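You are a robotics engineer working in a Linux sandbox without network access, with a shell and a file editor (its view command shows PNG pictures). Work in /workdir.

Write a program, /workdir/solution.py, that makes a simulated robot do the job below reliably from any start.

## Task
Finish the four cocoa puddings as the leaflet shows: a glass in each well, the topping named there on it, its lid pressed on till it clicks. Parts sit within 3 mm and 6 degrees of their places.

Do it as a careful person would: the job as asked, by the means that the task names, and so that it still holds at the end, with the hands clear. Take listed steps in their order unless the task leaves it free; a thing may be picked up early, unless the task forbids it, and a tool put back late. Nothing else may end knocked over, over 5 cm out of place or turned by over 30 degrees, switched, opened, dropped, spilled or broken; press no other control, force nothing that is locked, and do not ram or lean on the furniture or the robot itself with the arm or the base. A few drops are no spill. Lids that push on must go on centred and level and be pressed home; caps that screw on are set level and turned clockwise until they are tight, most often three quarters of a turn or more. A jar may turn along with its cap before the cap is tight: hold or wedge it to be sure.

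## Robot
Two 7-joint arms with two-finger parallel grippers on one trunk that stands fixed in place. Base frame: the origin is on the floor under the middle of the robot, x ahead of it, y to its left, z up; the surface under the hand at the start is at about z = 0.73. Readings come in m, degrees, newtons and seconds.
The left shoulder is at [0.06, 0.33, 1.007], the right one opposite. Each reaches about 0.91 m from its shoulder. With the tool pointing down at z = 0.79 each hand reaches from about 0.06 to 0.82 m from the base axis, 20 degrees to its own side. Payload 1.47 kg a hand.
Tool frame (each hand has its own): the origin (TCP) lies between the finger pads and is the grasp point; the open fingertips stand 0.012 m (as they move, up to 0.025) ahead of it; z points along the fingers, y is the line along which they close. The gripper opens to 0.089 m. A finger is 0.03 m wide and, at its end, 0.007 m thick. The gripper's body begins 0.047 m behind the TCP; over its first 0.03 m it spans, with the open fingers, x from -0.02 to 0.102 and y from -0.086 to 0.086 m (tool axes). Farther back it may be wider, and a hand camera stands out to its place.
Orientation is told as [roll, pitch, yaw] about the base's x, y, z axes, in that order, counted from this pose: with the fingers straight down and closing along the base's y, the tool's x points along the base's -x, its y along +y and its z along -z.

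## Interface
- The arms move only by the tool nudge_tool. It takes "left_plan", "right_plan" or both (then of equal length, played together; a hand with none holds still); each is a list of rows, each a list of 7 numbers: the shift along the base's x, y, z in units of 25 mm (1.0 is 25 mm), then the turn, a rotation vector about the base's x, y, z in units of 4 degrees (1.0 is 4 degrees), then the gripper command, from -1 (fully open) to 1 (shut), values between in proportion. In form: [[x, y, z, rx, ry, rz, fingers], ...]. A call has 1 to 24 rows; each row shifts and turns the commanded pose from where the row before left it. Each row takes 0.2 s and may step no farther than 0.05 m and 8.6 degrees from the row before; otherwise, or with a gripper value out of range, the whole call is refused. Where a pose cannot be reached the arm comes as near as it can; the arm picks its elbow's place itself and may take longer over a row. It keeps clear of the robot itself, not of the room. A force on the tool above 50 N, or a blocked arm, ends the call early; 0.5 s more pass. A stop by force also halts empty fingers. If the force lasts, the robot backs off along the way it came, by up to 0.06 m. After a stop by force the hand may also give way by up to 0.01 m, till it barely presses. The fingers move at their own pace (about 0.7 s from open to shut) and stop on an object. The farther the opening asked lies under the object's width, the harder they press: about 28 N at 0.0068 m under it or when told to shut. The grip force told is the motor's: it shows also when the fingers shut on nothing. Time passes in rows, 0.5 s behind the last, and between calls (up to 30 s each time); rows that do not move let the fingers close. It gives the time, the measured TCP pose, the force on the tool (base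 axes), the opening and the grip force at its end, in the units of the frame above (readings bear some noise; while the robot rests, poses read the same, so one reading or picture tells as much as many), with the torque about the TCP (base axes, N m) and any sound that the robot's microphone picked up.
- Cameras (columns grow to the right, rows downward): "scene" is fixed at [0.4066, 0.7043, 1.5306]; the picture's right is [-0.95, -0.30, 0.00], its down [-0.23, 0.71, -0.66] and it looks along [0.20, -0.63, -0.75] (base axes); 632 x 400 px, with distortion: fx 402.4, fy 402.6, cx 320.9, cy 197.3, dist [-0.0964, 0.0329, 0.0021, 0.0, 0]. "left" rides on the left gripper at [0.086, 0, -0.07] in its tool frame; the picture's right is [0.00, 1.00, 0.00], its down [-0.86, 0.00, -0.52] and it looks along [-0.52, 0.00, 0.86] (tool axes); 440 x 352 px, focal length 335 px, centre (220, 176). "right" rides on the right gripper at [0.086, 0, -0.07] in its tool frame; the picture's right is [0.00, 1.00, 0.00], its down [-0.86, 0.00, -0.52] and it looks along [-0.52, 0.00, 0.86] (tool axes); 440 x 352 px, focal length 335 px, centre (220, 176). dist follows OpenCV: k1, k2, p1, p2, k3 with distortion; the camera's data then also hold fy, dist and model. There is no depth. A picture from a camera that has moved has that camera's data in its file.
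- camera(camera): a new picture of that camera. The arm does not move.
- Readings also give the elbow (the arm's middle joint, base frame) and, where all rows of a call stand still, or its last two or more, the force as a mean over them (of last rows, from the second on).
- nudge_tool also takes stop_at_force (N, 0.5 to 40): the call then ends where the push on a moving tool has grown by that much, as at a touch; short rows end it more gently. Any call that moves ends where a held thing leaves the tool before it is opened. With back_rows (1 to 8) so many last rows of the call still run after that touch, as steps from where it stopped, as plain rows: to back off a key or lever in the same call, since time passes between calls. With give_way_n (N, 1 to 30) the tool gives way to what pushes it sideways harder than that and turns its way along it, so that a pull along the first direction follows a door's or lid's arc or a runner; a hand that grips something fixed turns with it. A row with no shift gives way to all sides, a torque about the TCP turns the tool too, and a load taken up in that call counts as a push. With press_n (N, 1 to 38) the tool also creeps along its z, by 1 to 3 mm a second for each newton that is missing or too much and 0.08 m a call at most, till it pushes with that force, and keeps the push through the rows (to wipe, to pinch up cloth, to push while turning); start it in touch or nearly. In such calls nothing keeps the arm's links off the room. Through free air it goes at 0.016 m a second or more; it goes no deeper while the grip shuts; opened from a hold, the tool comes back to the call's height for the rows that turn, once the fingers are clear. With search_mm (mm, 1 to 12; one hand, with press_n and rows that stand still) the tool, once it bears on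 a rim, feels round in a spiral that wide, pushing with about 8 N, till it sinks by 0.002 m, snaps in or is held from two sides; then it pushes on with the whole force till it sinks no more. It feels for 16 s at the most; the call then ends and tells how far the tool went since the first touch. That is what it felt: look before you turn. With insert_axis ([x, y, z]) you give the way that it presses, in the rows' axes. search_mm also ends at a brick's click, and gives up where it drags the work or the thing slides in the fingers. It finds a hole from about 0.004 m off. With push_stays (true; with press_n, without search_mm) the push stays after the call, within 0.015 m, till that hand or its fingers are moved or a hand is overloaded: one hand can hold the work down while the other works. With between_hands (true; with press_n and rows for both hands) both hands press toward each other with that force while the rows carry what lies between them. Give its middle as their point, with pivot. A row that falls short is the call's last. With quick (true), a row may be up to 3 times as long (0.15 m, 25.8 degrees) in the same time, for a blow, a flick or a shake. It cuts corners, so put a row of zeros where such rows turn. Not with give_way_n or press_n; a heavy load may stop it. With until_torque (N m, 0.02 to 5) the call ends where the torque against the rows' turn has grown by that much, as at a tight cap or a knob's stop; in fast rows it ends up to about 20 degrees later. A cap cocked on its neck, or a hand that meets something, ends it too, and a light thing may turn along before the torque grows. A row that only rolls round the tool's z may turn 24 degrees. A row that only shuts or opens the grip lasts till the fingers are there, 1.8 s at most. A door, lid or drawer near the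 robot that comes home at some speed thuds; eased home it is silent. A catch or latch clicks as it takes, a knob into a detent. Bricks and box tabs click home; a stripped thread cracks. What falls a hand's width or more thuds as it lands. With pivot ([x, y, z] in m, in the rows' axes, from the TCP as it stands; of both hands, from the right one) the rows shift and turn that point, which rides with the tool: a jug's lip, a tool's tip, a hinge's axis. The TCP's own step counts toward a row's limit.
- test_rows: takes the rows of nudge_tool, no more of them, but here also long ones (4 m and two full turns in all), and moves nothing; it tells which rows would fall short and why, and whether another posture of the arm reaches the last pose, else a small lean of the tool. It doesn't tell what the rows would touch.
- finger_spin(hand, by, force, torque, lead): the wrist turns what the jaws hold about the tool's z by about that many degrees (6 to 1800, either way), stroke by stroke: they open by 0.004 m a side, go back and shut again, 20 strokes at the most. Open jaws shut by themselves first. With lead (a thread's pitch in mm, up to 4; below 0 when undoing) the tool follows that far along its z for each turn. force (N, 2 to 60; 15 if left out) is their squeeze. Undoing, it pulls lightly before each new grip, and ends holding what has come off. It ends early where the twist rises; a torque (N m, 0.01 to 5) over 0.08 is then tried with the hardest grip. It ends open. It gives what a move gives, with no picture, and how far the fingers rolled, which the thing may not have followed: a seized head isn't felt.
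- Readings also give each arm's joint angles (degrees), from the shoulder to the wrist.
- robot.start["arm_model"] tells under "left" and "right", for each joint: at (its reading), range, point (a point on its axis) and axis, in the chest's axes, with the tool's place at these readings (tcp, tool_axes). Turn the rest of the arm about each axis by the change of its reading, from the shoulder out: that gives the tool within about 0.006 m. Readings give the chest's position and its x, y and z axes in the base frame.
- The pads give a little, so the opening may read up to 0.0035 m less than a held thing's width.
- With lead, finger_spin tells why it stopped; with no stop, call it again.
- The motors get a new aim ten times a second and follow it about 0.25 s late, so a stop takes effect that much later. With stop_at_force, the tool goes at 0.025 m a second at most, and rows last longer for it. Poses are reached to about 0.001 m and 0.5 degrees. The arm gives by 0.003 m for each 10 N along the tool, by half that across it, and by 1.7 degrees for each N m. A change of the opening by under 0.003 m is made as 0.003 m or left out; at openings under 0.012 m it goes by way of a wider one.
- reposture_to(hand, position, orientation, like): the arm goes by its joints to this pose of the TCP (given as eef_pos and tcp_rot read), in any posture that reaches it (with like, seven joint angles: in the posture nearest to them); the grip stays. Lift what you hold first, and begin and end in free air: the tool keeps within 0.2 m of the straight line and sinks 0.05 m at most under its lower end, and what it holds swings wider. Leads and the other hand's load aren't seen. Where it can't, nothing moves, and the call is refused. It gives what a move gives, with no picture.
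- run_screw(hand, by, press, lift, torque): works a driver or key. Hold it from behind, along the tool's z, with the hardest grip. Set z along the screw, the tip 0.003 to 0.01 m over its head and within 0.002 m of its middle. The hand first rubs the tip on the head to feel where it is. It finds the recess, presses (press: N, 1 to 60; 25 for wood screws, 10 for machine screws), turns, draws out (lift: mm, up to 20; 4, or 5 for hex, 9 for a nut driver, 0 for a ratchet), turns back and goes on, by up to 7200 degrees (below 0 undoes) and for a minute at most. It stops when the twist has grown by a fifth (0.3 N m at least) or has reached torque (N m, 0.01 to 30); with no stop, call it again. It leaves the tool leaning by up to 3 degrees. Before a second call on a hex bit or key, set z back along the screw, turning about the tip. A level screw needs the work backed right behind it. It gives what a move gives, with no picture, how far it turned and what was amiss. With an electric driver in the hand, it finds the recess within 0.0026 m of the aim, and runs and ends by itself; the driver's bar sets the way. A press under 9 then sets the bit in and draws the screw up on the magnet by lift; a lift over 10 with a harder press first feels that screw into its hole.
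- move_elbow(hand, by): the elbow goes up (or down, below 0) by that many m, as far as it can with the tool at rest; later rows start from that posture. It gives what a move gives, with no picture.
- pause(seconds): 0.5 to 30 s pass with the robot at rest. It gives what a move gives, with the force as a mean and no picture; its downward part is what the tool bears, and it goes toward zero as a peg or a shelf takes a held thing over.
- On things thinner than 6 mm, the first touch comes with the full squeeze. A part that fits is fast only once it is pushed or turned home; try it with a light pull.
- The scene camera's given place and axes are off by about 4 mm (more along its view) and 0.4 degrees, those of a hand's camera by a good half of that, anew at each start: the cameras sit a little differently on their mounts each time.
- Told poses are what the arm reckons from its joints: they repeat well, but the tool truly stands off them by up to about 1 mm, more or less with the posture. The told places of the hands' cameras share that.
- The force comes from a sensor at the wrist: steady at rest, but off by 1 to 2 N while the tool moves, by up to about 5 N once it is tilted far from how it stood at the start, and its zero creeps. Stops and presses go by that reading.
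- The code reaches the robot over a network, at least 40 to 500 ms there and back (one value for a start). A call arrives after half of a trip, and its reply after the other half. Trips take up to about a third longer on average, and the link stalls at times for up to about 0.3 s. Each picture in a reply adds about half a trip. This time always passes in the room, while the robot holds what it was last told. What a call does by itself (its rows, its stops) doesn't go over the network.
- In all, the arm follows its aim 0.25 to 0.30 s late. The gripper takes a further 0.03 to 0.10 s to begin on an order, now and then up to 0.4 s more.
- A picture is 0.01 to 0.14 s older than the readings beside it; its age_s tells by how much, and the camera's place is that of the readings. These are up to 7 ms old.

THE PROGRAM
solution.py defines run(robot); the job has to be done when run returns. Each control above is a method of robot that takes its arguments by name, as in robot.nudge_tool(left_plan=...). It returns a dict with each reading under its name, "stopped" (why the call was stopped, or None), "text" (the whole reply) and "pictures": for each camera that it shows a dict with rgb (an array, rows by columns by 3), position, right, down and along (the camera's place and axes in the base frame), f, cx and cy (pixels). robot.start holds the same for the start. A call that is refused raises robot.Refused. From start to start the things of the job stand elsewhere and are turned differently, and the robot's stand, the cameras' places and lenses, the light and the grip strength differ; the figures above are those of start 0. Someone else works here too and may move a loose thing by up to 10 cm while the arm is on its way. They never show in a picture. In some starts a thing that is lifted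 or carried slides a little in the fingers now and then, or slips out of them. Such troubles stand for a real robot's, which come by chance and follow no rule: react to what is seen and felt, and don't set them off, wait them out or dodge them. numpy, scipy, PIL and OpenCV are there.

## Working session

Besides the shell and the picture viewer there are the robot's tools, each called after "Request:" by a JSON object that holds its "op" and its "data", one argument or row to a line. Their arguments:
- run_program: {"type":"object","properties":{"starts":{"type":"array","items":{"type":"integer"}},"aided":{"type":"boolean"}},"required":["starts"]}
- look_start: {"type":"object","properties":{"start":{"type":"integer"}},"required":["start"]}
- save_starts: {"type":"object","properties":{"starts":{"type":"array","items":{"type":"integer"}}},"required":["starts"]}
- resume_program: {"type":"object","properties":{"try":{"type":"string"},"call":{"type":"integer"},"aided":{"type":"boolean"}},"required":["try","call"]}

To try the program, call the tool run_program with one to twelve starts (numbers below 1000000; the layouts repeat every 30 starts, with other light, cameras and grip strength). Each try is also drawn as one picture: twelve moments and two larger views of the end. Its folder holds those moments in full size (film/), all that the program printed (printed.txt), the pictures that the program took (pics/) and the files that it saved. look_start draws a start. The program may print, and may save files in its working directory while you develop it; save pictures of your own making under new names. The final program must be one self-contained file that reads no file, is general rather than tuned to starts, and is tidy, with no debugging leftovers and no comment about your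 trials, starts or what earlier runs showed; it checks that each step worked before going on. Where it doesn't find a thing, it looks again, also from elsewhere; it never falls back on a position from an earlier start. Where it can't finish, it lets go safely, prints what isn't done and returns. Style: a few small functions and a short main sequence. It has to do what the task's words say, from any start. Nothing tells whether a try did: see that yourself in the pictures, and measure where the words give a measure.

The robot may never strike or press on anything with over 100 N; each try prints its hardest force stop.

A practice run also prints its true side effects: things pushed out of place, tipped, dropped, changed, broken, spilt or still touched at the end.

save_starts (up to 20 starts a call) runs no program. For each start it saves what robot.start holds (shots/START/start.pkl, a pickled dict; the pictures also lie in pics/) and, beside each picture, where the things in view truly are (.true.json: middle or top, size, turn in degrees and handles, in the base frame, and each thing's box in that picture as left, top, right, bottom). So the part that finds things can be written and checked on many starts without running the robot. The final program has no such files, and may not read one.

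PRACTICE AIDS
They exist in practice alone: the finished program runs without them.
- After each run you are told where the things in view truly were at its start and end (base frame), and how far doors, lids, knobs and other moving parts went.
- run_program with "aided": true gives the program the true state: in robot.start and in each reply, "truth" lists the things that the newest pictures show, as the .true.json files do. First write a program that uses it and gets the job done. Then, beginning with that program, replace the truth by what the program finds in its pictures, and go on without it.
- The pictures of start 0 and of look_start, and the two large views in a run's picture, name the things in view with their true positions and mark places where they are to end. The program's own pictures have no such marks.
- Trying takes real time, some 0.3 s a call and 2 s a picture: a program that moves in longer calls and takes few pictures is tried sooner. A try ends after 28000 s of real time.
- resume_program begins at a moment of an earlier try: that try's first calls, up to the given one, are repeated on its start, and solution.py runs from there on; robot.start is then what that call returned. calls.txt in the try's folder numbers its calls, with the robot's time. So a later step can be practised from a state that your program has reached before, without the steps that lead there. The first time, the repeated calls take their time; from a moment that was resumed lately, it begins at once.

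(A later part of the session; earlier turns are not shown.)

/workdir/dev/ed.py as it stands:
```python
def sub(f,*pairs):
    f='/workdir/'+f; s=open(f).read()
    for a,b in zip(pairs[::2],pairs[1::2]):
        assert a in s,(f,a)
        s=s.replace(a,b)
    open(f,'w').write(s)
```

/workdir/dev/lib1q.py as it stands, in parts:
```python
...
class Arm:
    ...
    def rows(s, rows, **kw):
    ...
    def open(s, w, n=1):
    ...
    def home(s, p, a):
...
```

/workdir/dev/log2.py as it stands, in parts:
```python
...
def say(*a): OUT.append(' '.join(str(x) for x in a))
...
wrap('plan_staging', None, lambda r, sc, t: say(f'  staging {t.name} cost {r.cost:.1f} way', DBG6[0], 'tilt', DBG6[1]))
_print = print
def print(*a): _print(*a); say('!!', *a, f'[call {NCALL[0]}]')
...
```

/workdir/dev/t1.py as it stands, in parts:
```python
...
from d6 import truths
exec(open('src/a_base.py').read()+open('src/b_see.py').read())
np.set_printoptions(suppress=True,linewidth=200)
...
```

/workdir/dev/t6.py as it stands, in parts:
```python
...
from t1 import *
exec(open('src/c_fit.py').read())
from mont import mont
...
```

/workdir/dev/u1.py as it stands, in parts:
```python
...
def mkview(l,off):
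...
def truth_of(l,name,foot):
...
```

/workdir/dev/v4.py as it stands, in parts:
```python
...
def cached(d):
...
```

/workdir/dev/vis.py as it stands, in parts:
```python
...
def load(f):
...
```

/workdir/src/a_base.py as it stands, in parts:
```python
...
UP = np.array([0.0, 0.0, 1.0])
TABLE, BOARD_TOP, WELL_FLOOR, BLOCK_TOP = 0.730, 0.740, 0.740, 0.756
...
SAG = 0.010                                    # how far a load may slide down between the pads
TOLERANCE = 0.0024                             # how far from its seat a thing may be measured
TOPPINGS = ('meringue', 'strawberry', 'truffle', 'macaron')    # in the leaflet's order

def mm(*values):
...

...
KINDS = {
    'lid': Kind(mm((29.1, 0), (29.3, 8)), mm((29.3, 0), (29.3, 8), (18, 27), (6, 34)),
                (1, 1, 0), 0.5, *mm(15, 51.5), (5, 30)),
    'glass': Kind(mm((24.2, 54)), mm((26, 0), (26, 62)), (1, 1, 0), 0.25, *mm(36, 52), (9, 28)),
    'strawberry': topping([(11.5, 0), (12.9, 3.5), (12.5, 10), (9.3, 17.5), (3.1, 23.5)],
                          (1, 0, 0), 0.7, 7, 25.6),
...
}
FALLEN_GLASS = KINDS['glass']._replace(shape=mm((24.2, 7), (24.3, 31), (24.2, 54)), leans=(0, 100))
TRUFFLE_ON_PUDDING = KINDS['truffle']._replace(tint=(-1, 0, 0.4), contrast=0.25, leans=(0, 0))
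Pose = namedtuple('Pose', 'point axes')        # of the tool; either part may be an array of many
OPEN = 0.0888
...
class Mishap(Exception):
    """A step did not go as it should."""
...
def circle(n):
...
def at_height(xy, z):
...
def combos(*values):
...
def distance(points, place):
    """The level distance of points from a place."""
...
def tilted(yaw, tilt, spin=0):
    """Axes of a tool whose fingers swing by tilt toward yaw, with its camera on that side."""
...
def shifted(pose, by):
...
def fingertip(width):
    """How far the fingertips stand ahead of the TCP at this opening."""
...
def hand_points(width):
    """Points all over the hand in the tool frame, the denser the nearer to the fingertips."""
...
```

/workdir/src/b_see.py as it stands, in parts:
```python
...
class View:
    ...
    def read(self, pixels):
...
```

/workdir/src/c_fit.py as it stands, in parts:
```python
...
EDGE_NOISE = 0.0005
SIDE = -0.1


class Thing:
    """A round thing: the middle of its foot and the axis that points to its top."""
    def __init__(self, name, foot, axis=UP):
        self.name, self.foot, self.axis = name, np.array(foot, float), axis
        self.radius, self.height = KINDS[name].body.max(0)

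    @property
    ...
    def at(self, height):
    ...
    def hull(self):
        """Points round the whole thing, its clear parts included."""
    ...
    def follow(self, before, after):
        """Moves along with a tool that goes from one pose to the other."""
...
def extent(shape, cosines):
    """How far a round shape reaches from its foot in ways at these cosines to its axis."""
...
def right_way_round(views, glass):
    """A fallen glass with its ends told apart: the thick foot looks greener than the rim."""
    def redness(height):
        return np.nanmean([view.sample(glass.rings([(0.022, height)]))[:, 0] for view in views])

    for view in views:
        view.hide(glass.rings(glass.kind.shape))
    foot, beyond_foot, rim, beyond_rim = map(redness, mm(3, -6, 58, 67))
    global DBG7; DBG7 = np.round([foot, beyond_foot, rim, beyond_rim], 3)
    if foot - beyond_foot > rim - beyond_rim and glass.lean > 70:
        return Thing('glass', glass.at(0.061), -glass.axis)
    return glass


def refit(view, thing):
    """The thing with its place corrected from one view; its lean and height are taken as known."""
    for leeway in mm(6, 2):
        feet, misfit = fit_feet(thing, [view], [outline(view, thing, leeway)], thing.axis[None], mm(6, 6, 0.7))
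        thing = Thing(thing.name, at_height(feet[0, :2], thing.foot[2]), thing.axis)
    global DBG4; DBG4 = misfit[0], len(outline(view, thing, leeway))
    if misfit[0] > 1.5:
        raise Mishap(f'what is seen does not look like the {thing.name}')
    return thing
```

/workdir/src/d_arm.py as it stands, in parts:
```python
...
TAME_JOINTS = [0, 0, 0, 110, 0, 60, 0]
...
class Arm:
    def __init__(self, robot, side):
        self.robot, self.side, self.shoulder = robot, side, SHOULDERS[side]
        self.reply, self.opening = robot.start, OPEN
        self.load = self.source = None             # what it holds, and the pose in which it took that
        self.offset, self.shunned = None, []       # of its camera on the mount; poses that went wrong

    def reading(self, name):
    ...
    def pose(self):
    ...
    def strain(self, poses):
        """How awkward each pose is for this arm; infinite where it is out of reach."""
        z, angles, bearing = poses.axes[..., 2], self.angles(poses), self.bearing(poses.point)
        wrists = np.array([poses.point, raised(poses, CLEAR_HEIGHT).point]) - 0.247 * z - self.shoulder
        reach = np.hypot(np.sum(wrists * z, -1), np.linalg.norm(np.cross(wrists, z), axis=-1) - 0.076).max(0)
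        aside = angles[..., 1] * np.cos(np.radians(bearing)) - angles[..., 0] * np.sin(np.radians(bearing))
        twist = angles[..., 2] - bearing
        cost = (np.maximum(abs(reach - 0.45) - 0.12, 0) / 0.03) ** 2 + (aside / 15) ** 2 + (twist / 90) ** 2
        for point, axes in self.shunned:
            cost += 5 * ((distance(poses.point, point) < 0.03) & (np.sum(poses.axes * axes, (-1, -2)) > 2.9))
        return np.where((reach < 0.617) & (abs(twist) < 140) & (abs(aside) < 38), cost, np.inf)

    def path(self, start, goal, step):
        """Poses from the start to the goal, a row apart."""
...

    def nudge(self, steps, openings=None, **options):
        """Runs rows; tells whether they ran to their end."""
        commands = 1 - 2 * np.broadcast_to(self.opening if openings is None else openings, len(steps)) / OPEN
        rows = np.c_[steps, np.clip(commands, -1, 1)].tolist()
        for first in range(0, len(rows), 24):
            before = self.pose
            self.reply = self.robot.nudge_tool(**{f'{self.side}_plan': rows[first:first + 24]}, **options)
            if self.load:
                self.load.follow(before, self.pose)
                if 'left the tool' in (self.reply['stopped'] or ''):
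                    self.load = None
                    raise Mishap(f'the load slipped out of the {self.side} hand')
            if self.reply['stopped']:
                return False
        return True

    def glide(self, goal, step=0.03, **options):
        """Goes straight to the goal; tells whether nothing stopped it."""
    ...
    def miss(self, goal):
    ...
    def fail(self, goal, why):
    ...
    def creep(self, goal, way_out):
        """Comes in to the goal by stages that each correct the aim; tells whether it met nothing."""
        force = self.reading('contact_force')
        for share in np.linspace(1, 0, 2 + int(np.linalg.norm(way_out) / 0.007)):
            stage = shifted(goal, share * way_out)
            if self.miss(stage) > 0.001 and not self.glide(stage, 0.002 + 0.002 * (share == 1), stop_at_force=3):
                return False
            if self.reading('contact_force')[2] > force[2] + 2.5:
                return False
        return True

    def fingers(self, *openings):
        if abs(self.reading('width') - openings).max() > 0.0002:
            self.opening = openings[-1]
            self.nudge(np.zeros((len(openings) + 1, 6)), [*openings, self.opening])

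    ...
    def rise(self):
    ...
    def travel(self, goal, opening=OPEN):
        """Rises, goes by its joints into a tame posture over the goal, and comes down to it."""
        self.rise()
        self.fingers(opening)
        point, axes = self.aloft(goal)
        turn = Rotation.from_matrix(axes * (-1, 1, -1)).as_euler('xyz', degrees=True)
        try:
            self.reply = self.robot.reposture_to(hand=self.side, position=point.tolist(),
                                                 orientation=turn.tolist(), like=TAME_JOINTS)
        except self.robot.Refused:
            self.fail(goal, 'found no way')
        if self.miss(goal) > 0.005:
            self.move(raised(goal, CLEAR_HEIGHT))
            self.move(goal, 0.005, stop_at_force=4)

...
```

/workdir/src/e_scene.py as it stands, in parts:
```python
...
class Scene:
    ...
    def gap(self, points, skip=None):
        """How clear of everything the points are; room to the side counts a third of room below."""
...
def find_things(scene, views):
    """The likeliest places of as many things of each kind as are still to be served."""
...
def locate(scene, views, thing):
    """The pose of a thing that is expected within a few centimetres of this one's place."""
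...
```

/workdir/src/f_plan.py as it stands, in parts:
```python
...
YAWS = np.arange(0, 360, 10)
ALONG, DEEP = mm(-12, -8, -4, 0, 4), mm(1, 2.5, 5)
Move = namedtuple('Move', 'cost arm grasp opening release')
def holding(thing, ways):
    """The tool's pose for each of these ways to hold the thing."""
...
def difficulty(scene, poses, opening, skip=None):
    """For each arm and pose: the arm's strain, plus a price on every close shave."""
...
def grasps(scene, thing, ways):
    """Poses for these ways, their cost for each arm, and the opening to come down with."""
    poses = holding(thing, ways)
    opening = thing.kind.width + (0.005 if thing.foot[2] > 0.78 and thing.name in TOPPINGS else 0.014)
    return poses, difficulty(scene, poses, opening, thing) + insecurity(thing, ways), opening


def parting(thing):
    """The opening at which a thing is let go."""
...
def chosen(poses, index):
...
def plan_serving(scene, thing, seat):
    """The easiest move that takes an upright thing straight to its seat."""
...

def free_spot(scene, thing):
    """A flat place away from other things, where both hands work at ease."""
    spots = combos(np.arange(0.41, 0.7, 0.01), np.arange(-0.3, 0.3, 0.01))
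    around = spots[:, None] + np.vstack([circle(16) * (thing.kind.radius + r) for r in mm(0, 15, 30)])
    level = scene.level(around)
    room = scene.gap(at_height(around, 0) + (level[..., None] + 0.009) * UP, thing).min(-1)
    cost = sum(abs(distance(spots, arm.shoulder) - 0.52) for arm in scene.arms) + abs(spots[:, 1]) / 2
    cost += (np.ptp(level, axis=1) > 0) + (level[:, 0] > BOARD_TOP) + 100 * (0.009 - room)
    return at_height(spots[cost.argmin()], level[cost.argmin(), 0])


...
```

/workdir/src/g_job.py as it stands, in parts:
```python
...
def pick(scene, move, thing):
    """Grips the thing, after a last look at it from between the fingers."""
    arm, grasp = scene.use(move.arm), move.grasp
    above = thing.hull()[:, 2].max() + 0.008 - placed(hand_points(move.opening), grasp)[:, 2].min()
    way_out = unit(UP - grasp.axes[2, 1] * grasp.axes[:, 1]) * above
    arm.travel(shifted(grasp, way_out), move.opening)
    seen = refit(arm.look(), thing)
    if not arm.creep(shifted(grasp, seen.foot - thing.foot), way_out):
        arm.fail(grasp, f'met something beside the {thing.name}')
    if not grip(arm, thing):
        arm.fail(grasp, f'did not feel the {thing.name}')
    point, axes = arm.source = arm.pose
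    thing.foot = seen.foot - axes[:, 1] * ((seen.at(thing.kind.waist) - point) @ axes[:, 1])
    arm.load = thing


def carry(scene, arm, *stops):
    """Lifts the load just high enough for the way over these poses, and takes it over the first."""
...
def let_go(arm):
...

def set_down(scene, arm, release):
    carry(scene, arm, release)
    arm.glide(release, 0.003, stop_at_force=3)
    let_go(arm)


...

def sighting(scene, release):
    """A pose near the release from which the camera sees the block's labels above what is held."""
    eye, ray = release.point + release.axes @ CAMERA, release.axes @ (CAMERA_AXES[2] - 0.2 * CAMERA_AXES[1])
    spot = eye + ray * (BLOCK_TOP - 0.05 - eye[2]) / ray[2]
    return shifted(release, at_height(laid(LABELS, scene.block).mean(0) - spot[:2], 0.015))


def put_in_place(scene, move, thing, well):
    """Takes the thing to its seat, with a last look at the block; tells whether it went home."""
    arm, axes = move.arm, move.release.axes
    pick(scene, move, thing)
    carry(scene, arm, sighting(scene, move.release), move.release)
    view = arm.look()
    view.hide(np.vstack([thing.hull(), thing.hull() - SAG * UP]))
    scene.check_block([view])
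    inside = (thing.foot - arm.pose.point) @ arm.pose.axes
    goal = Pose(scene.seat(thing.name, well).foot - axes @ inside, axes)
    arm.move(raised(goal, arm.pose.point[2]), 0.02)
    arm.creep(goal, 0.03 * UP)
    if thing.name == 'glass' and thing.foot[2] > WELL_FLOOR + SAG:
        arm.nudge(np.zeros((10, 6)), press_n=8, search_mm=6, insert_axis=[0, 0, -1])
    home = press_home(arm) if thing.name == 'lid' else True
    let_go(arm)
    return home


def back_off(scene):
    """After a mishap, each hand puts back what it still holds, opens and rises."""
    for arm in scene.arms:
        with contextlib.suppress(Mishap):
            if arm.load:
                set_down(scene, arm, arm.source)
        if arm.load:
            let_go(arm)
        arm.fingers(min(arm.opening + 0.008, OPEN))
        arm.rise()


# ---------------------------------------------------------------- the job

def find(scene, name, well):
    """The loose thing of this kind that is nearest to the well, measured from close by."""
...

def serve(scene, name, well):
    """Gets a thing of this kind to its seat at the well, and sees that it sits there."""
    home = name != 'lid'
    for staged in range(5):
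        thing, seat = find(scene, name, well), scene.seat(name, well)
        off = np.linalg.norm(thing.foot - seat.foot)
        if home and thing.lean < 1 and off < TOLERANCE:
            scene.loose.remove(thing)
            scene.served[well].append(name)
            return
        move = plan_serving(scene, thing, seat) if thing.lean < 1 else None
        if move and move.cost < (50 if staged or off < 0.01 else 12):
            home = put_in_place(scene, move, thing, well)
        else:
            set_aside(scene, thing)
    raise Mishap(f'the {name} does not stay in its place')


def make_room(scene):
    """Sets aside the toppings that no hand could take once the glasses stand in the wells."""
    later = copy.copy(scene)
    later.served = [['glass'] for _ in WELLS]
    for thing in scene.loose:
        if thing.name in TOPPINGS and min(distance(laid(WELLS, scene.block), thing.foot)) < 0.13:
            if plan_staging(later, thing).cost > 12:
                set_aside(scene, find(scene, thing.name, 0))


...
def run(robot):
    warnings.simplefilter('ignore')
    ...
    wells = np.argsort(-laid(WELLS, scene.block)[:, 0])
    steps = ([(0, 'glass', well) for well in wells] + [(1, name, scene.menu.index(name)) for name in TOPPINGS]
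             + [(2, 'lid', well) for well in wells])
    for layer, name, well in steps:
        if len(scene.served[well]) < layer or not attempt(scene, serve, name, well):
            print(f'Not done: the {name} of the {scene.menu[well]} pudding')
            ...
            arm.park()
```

```bash
cd /workdir && cat > /tmp/e.py <<'E'
import sys,re; sys.path.insert(0,'dev')
from ed import sub
sub('src/a_base.py',"mm((24.2, 7), (24.3, 31), (24.2, 54))","mm((21.6, 7), (23.2, 31), (22.7, 54))")
sub('src/c_fit.py',"the thick foot looks greener than the rim","the rim's double wall looks greener than the foot","foot - beyond_foot > rim - beyond_rim","foot - beyond_foot < rim - beyond_rim")
E
python3 /tmp/e.py; python3 dev/v4.py 015_start102:glass:41,44 015_start109:glass:45 013_start18:glass:34,69,84,110,129,133,148,152,156,160,164
cat > dev/v8.py <<'E'
from v4 import *
R=[]
for d in ('013_start18','014_start18','014_start97','014_start93','014_start103'):
    log,off,sc=cached('runs/'+d)
    for i,l in enumerate(log):
        if l['tag']=='near' and l['name']=='glass':
            t=truth_of(l,'glass',l['foot'])
            if t['tilt']: continue
            R.append((d,l,mkview(l,off),np.array(t['centre'])-[0,0,0.031]))
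for side in (-9,-0.3,-0.2,-0.1,0,0.05):
    u1.SIDE=side; E={}
    for d,l,v,f in R:
        try: e=(refit(v,Thing('glass',l['foot'])).foot-f)*1000
        except Mishap: e=np.full(3,np.nan)
        E.setdefault(d[4:],[]).append(np.r_[e@l['R'][:,:2],u1.DBG4])
    print(side,*[f'{np.mean(e,0).round(1)}±{np.std(e,0)[:2].round(1)}' for e in E.values()])
E
python3 dev/v8.py
```

```text
015_start102 41 err [-0.8 -0.6  3.4] lean 89 T90 0.52 [1.38, 0.32] 107 [-0.5  0.9  0. ] [0.185 0.214 0.149 0.211] [-0.5  0.8  0.3] 0.3s
015_start102 44 err [ 0.  -0.5  3.1] lean 85 T90 0.54 [0.86, 0.57] 91 [0.8 0.6 0.1] [0.146 0.221 0.179 0.221] [0.8 0.6 0.3] 0.2s
015_start109 45 err [0.2 0.8 2.8] lean 92 T90 0.58 [1.41, 0.35] 106 [-0.9  0.4 -0. ] [0.253 0.274 0.213 0.265] [-0.9  0.4  0.3] 0.2s
013_start18: 34 err [-0.9 -1.7  0.2] lean 16 T15 0.41 [0.27, 0.78] 70 0.3s
013_start18: 69 err [-0.4 -1.2  3.8] lean 51 T50 0.3 [1.47, 0.58] 92 [-0.7  0.4  0.6] [0.103 0.111 0.165 0.236] [] 0.3s
013_start18: 84 err [-0.2  5.   7.2] lean 73 T50 0.34 [1.12, 0.64] 42 [0.9 0.4 0.3] [0.196 0.203 0.219 0.157] [] 0.2s
013_start18: 110 err [-0.4 -1.1  0.9] lean 20 T20 0.28 [0.45, 0.37] 80 0.3s
013_start18: 129 err [ 0.2 -2.1  1. ] lean 77 T77 0.6 [1.1, 0.44] 108 [ 0.1 -1.   0.2] [0.317 0.348 0.223 0.234] [] 0.3s
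013_start18: 133 err [ 0.7 -1.1  0.5] lean 104 T77 0.64 [0.88, 0.52] 107 [-0.1  1.  -0.2] [0.306 0.36  0.221 0.277] [] 0.3s
013_start18: 148 err [ 0.7 -3.   1.4] lean 76 T77 0.63 [1.47, 0.36] 107 [ 0.1 -1.   0.2] [0.317 0.356 0.22  0.245] [] 0.3s
013_start18: 152 err [ 0.1 -2.9  1.2] lean 76 T77 0.62 [1.16, 0.34] 107 [ 0.1 -1.   0.2] [0.315 0.348 0.219 0.246] [] 0.3s
013_start18: 156 err [-0.2 -3.   1.4] lean 77 T77 0.6 [1.2, 0.43] 106 [ 0.  -1.   0.2] [0.309 0.349 0.225 0.247] [] 0.3s
013_start18: 160 err [-0.4 -2.5  2. ] lean 76 T77 0.61 [1.09, 0.44] 105 [ 0.  -1.   0.2] [0.313 0.348 0.218 0.247] [] 0.3s
013_start18: 164 err [-0.3 -2.2  2.2] lean 76 T78 0.63 [1.35, 0.31] 102 [-0.  -1.   0.2] [0.311 0.347 0.223 0.249] [] 0.3s
-9 [-1.6  0.9  0.6 35.7]±[0.5 0.4] [-0.8  0.6  0.4 36. ]±[0.4 0.6] [-3.5 -0.3  0.5 34.5]±[0.5 0.2] [-2.6  0.5  0.4 36. ]±[0.8 0.3]
-0.3 [-1.1  0.9  0.3 28.9]±[0.4 0.4] [-0.7  0.6  0.3 33.8]±[0.2 0.6] [-2.9 -0.2  0.2 27.2]±[0.2 0.2] [-2.4  0.5  0.3 32.8]±[0.6 0.3]
-0.2 [-0.9  0.9  0.2 25.9]±[0.5 0.4] [-0.7  0.6  0.2 31. ]±[0.2 0.6] [-2.7 -0.3  0.1 25. ]±[0.2 0.2] [-2.2  0.5  0.2 29.5]±[0.6 0.3]
-0.1 [-0.6  0.9  0.2 23.4]±[0.4 0.4] [-0.4  0.6  0.2 28. ]±[0.3 0.6] [-2.5 -0.3  0.1 23. ]±[0.2 0.2] [-2.1  0.6  0.2 26. ]±[0.5 0.4]
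0 [-0.4  0.9  0.2 21.3]±[0.5 0.4] [-0.3  0.7  0.1 23.5]±[0.3 0.6] [-2.4 -0.3  0.1 21. ]±[0.3 0.2] [-1.8  0.5  0.2 22.8]±[0.6 0.2]
0.05 [-0.3  0.9  0.2 20.1]±[0.5 0.4] [-0.2  0.7  0.1 21.8]±[0.2 0.6] [-2.3 -0.3  0.1 19.5]±[0.2 0.2] [-1.7  0.6  0.2 21.2]±[0.6 0.3]
```

```bash
cd /workdir && cat > /tmp/e.py <<'E'
import sys,re; sys.path.insert(0,'dev')
from ed import sub
sub('src/c_fit.py',"SIDE = -0.1\n","","> SIDE","> 0","mm(6, 6, 0.7)","mm(6, 6, 0.7)")
sub('src/a_base.py',"TOLERANCE = 0.0024                             # how far from its seat a thing may be measured\n","")
sub('src/d_arm.py','''        reach = np.hypot(np.sum(wrists * z, -1), np.linalg.norm(np.cross(wrists, z), axis=-1) - 0.076).max(0)
''','''        along, across = np.sum(wrists * z, -1), np.linalg.norm(np.cross(wrists, z), axis=-1) - 0.076
        reach = np.hypot(along, across).max(0)
        backbend = np.degrees(np.arccos(np.minimum(reach / 0.63, 1)) - np.arctan2(across[0], along[0]))
''','''        for point, axes in self.shunned:''','''        cost += (np.maximum(backbend - 15, 0) / 20) ** 2
        for point, axes in self.shunned:''',
"(abs(aside) < 38), cost","(abs(aside) < 38) & (backbend < 60), cost",
'''    def nudge(self''','''    def command(self, control, **arguments):
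        """Runs a control, and tells whether it ran to its end."""
        before, self.reply = self.pose, control(**arguments)
        self.clicked |= 'snap' in str(self.reply.get('heard'))
        if self.load:
            self.load.follow(before, self.pose)
            if 'left the tool' in (self.reply['stopped'] or ''):
                self.load = None
                raise Mishap(f'the load slipped out of the {self.side} hand')
        return not self.reply['stopped']

    def nudge(self''',
'''        for first in range(0, len(rows), 24):
            before = self.pose
            self.reply = self.robot.nudge_tool(**{f'{self.side}_plan': rows[first:first + 24]}, **options)
            if self.load:
                self.load.follow(before, self.pose)
                if 'left the tool' in (self.reply['stopped'] or ''):
                    self.load = None
                    raise Mishap(f'the load slipped out of the {self.side} hand')
            if self.reply['stopped']:
                return False
        return True
''','''        return all(self.command(self.robot.nudge_tool, **{f'{self.side}_plan': rows[first:first + 24]}, **options)
                   for first in range(0, len(rows), 24))
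''','''        """Runs rows; tells whether they ran to their end."""
''','',"self.reply, self.opening = robot.start, OPEN","self.reply, self.opening, self.clicked = robot.start, OPEN, False",
'''            self.reply = self.robot.reposture_to(hand=self.side, position=point.tolist(),
                                                 orientation=turn.tolist(), like=TAME_JOINTS)
        except self.robot.Refused:
            self.fail(goal, 'found no way')
''','''            self.command(self.robot.reposture_to, hand=self.side, position=point.tolist(),
                         orientation=turn.tolist(), like=TAME_JOINTS)
        except self.robot.Refused:
            self.move(Pose(point, axes))
''',"        if abs(self.reading('width') - openings).max() > 0.0002:","        if set(openings) != {self.opening}:",
'''        for share in np.linspace(1, 0, 2 + int(np.linalg.norm(way_out) / 0.007)):
            stage = shifted(goal, share * way_out)
            if self.miss(stage) > 0.001 and not self.glide(stage, 0.002 + 0.002 * (share == 1), stop_at_force=3):
                return False
''','''        for share in np.linspace(1, 0, 2 + int(np.linalg.norm(way_out) / 0.006)) ** 1.6:
            if not self.glide(shifted(goal, share * way_out), 0.002 + 0.002 * share, stop_at_force=3):
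                return False
''')
s=open('src/f_plan.py').read()
a=s.index('def free_spot'); 
s=s[:a]+'''def free_spots(scene, thing):
    """Flat places away from other things and not far from the block, and the cost of each."""
    spots = combos(np.arange(0.41, 0.76, 0.02), np.arange(-0.44, 0.45, 0.02))
    around = spots[:, None] + np.vstack([circle(16) * (thing.radius + r) for r in mm(0, 15, 30)])
    level = scene.level(around)
    room = scene.gap(at_height(around, 0) + (level[..., None] + 0.009) * UP, thing).min(-1)
    cramped = np.min([distance(spots, arm.shoulder) for arm in scene.arms], 0) < 0.44
    cost = (distance(spots, scene.block) / 0.3) ** 2 + 1000 * (0.009 - room)
    cost += 6 * (np.ptp(level, axis=1) > 0) + 6 * (level[:, 0] > BOARD_TOP) + 3 * cramped
    best = np.argsort(cost)[:90]
    return np.c_[spots, level[:, 0]][best], cost[best]


def setting_down(thing, ways):
    """For each way: the tool's best tilt to set the thing down, the height of its waist over the
    ground then, and the cost of the lean that is left and of the drop."""
    kind, tilts = thing.kind, np.arange(-25, 71, 5)
    ups, lean = tilted(0, tilts)[:, 2], ways[:, 1:2] - tilts
    standing = extent(kind.body - (0, kind.waist), -np.cos(np.radians(lean)))
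    waist = np.stack([ways[:, 2], 0 * ways[:, 2], fingertip(kind.width) - ways[:, 3]], -1)
    height = np.maximum(waist @ ups.T - (hand_points(kind.width) @ ups.T).min(0) + 0.0025, standing)
    cost = (lean / (15 if thing.name in TOPPINGS else 5)) ** 2 + ((height - standing) / 0.004) ** 2 + (tilts / 50) ** 2
    best = np.arange(len(ways)), cost.argmin(1)
    return tilts[best[1]], height[best], cost[best]


def plan_staging(scene, thing):
    """The easiest move that stands a thing on a free spot, as upright as it can be got."""
    ways = combos(YAWS, np.arange(-180, 180, 5), ALONG, DEEP)
    rises = holding(thing, ways).axes[:, 2]
    ways = ways[(abs(rises[:, 1]) < 0.45) & (rises[:, 2] < -0.3)]
    picks, costs, opening = grasps(scene, thing, ways)
    tilts, heights, set_costs = setting_down(thing, ways)
    side, way = np.unravel_index((costs + set_costs).argmin(), costs.shape)
    grasp, axes = chosen(picks, way), tilted(YAWS[::2], tilts[way])
    waist = (thing.at(thing.kind.waist) - grasp.point) @ grasp.axes
    spots, spot_costs = free_spots(scene, thing)
    puts = Pose((spots[:, None] + heights[way] * UP - axes @ waist).reshape(-1, 3), np.vstack([axes] * len(spots)))
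    put_costs = difficulty(scene, puts, parting(thing), thing)[side] + np.repeat(spot_costs, len(axes))
    global DBG6; DBG6 = ways[way], tilts[way], heights[way], set_costs[way]
    return Move(costs[side, way] + put_costs.min(), scene.arms[side], grasp, opening, chosen(puts, put_costs.argmin()))
'''
s=s.replace("opening = thing.kind.width + (0.005 if thing.foot[2] > 0.78 and thing.name in TOPPINGS else 0.014)",
"opening = thing.kind.width + (0.012 if thing.name not in TOPPINGS else 0.005 if thing.foot[2] > 0.78 else 0.007)")
open('src/f_plan.py','w').write(s)

s=open('src/g_job.py').read()
a=s.index('def set_down'); b=s.index('def sighting')
s=s[:a]+'''def set_down(arm, release):
    arm.glide(release, 0.003, stop_at_force=3)
    let_go(arm)


def set_aside(scene, thing):
    cost, arm, grasp, _, release = move = plan_staging(scene, thing)
    if not np.isfinite(cost):
        raise Mishap(f'no hand can take the {thing.name} where it is')
    pick(scene, move, thing)
    if grasp.axes[:, 2] @ release.axes[:, 2] > 0.7:
        carry(scene, arm, release)
    else:
        arm.travel(shifted(release, 0.02 * UP), arm.opening)
    set_down(arm, release)


'''+s[b:]
a=s.index('    if thing.name == \'glass\' and thing.foot[2]'); b=s.index('# ---------------------------------------------------------------- the job')
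s=s[:a]+'''    if thing.name == 'glass' and thing.foot[2] > WELL_FLOOR + SAG:
        arm.nudge(np.zeros((10, 6)), press_n=8, search_mm=6, insert_axis=[0, 0, -1])
    for force in (26, 36):
        if thing.name == 'lid' and not arm.clicked:
            arm.nudge(np.zeros((10, 6)), press_n=force, insert_axis=[0, 0, -1])
    let_go(arm)


def back_off(scene):
    """After a mishap, each hand puts back what it still holds, opens and rises."""
    for arm in scene.arms:
        with contextlib.suppress(Mishap):
            if arm.load:
                arm.travel(shifted(arm.source, 0.02 * UP), arm.opening)
        with contextlib.suppress(Mishap):
            if arm.load:
                set_down(arm, shifted(arm.pose, (arm.source.point - arm.pose.point) * UP))
        arm.fingers(min(arm.opening + 0.004, OPEN))
        arm.rise()


'''+s[b:]
s=s.replace("with a last look at the block; tells whether it went home.","with a last look at the block, and presses it home if it is a lid.")
s=s.replace("    arm.load = thing\n","    arm.load, arm.clicked = thing, False\n")
a=s.index('def serve'); b=s.index('def make_room')
s=s[:a]+'''def serve(scene, name, well):
    """Gets a thing of this kind to its seat at the well: a lid till it clicks, others till seen there."""
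    for tolerance in mm(2, 2, 2.3, 2.6, 2.6, 3) + (0.002 if name == 'glass' else 0):
        thing, seat = find(scene, name, well), scene.seat(name, well)
        off = np.linalg.norm(thing.foot - seat.foot)
        if name != 'lid' and thing.lean < 1 and off < tolerance:
            break
        move = plan_serving(scene, thing, seat) if thing.lean < 1 else None
        if move and move.cost < (50 if thing.handled else 12):
            put_in_place(scene, move, thing, well)
            if name == 'lid' and move.arm.clicked:
                break
        else:
            set_aside(scene, thing)
        thing.handled = True
    else:
        raise Mishap(f'the {name} does not stay in its place')
    scene.loose.remove(thing)
    scene.served[well].append(name)


'''+s[b:]
s=s.replace("""    steps = ([(0, 'glass', well) for well in wells] + [(1, name, scene.menu.index(name)) for name in TOPPINGS]
             + [(2, 'lid', well) for well in wells])
    for layer, name, well in steps:
        if len(scene.served[well]) < layer or""","""    steps = ([('glass', well) for well in wells] + [(name, scene.menu.index(name)) for name in TOPPINGS]
             + [('lid', well) for well in wells])
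    for name, well in steps:
        if len(scene.served[well]) < layer(name) or""")
open('src/g_job.py','w').write(s)
sub('src/c_fit.py',"        self.radius, self.height = KINDS[name].body.max(0)\n","        (self.radius, self.height), self.handled = KINDS[name].body.max(0), False\n")
s=open('dev/log2.py').read()
s=re.sub(r"wrap\('press_home'.*\n","",s)
s=s.replace("_print = print","""_creep = Arm.creep
def creep(self, goal, way):
    r = _creep(self, goal, way); say(f'  creep {r} miss {((self.pose.point-goal.point)*1000).round(1)}'); return r
Arm.creep = creep
_print = print""")
open('dev/log2.py','w').write(s)
E
python3 /tmp/e.py; grep -n "kind.radius\|kind.height" src/*.py
cat > dev/u8.py <<'E'
from v4 import *
def ang(R):
    a=Rotation.from_matrix(R*(1,-1,-1)).as_euler('ZYX',degrees=True)*(1,-1,1); return a.round().astype(int)
def stage(sc,th):
    t0=time.time(); m=plan_staging(sc,th); D=u1.DBG6; n=Thing(th.name,th.foot,th.axis); n.follow(m.grasp,m.release)
    return n,f'STAGE {m.cost:.1f} {m.arm.side[0]} {ang(m.grasp.axes)} {ang(m.release.axes)} hold {D[0][2:]*1000} left {n.lean:.0f} drop {(n.hull()[:,2].min()-sc.level(n.foot))*1000:.0f} at {n.foot.round(2)[:2]} {time.time()-t0:.1f}s'
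for a in sys.argv[1:]:
    d,i,nserved=a.split(':'); i=int(i); d=sorted(glob.glob(f'runs/*{d}'))[-1]; log,off,sc=cached(d); l=log[i]
    sc.served=[['glass'] if w<int(nserved) else [] for w in range(4)]
    j=max(k for k in range(i) if log[k]['tag']=='survey'); sc.loose=[t for t in find_things(sc,[mkview(x,off) for x in log[j-11:j+1]]) if distance(t.foot,l['foot'])>0.025]
    th=locate(sc,[mkview(x,off) for x in log[i:i+3]],Thing(l['name'],l['foot'])); sc.loose.append(th)
    print(a,th.name,th.foot.round(2),round(th.lean),stage(sc,th)[1])
E
python3 dev/u8.py 014_start103:12:0 014_start103:74:4 014_start103:138:4 014_start103:281:4 014_start93:52:4 015_start102:41:0 015_start102:44:0 015_start109:45:0 013_start18:129:3 013_start18:69:2
```

```text
014_start103:12:0 meringue [ 0.79 -0.08  0.75] 123 STAGE inf l [134  47 -37] [-60 -25   0] hold [-12.   1.] left 155 drop 0 at [ 0.43 -0.02] 0.2s
014_start103:74:4 meringue [ 0.79 -0.08  0.75] 124 STAGE inf l [134  46 -36] [-60 -25   0] hold [-12.   1.] left 155 drop 0 at [ 0.43 -0.02] 0.2s
014_start103:138:4 meringue [ 0.46 -0.    0.75] 123 STAGE 6.0 l [-102  -23    2] [-40  65   0] hold [-4.  1.] left 35 drop 3 at [ 0.57 -0.16] 0.6s
014_start103:281:4 macaron [ 0.51 -0.22  0.74] 40 STAGE 1.2 r [ 0 15  0] [ 40 -20   0] hold [0. 5.] left 5 drop 0 at [0.43 0.  ] 0.7s
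014_start93:52:4 strawberry [ 0.44 -0.05  0.75] 142 STAGE 8.6 r [173 -32  -1] [40 65  0] hold [-4.  1.] left 45 drop 2 at [0.53 0.34] 0.8s
015_start102:41:0 glass [ 0.47 -0.03  0.76] 89 STAGE 6.3 r [121 -14  12] [60 70  0] hold [0. 5.] left 5 drop 0 at [0.49 0.02] 0.4s
015_start102:44:0 glass [0.38 0.07 0.76] 85 STAGE 5.9 r [ 39 -20   3] [60 65  0] hold [0. 5.] left 0 drop 0 at [0.45 0.36] 0.5s
015_start109:45:0 glass [0.49 0.08 0.76] 92 STAGE 6.5 r [146 -21 -26] [60 70  0] hold [0. 5.] left 0 drop 0 at [0.47 0.1 ] 0.4s
013_start18:129:3 glass [0.51 0.04 0.76] 77 STAGE 3.1 l [-87 -12  -5] [-40  65   0] hold [0. 5.] left 0 drop 0 at [ 0.57 -0.2 ] 0.6s
013_start18:69:2 glass [0.61 0.15 0.76] 51 STAGE 1.0 l [-42  35  12] [-20 -15   0] hold [0. 5.] left 0 drop 0 at [0.45 0.12] 0.7s
```

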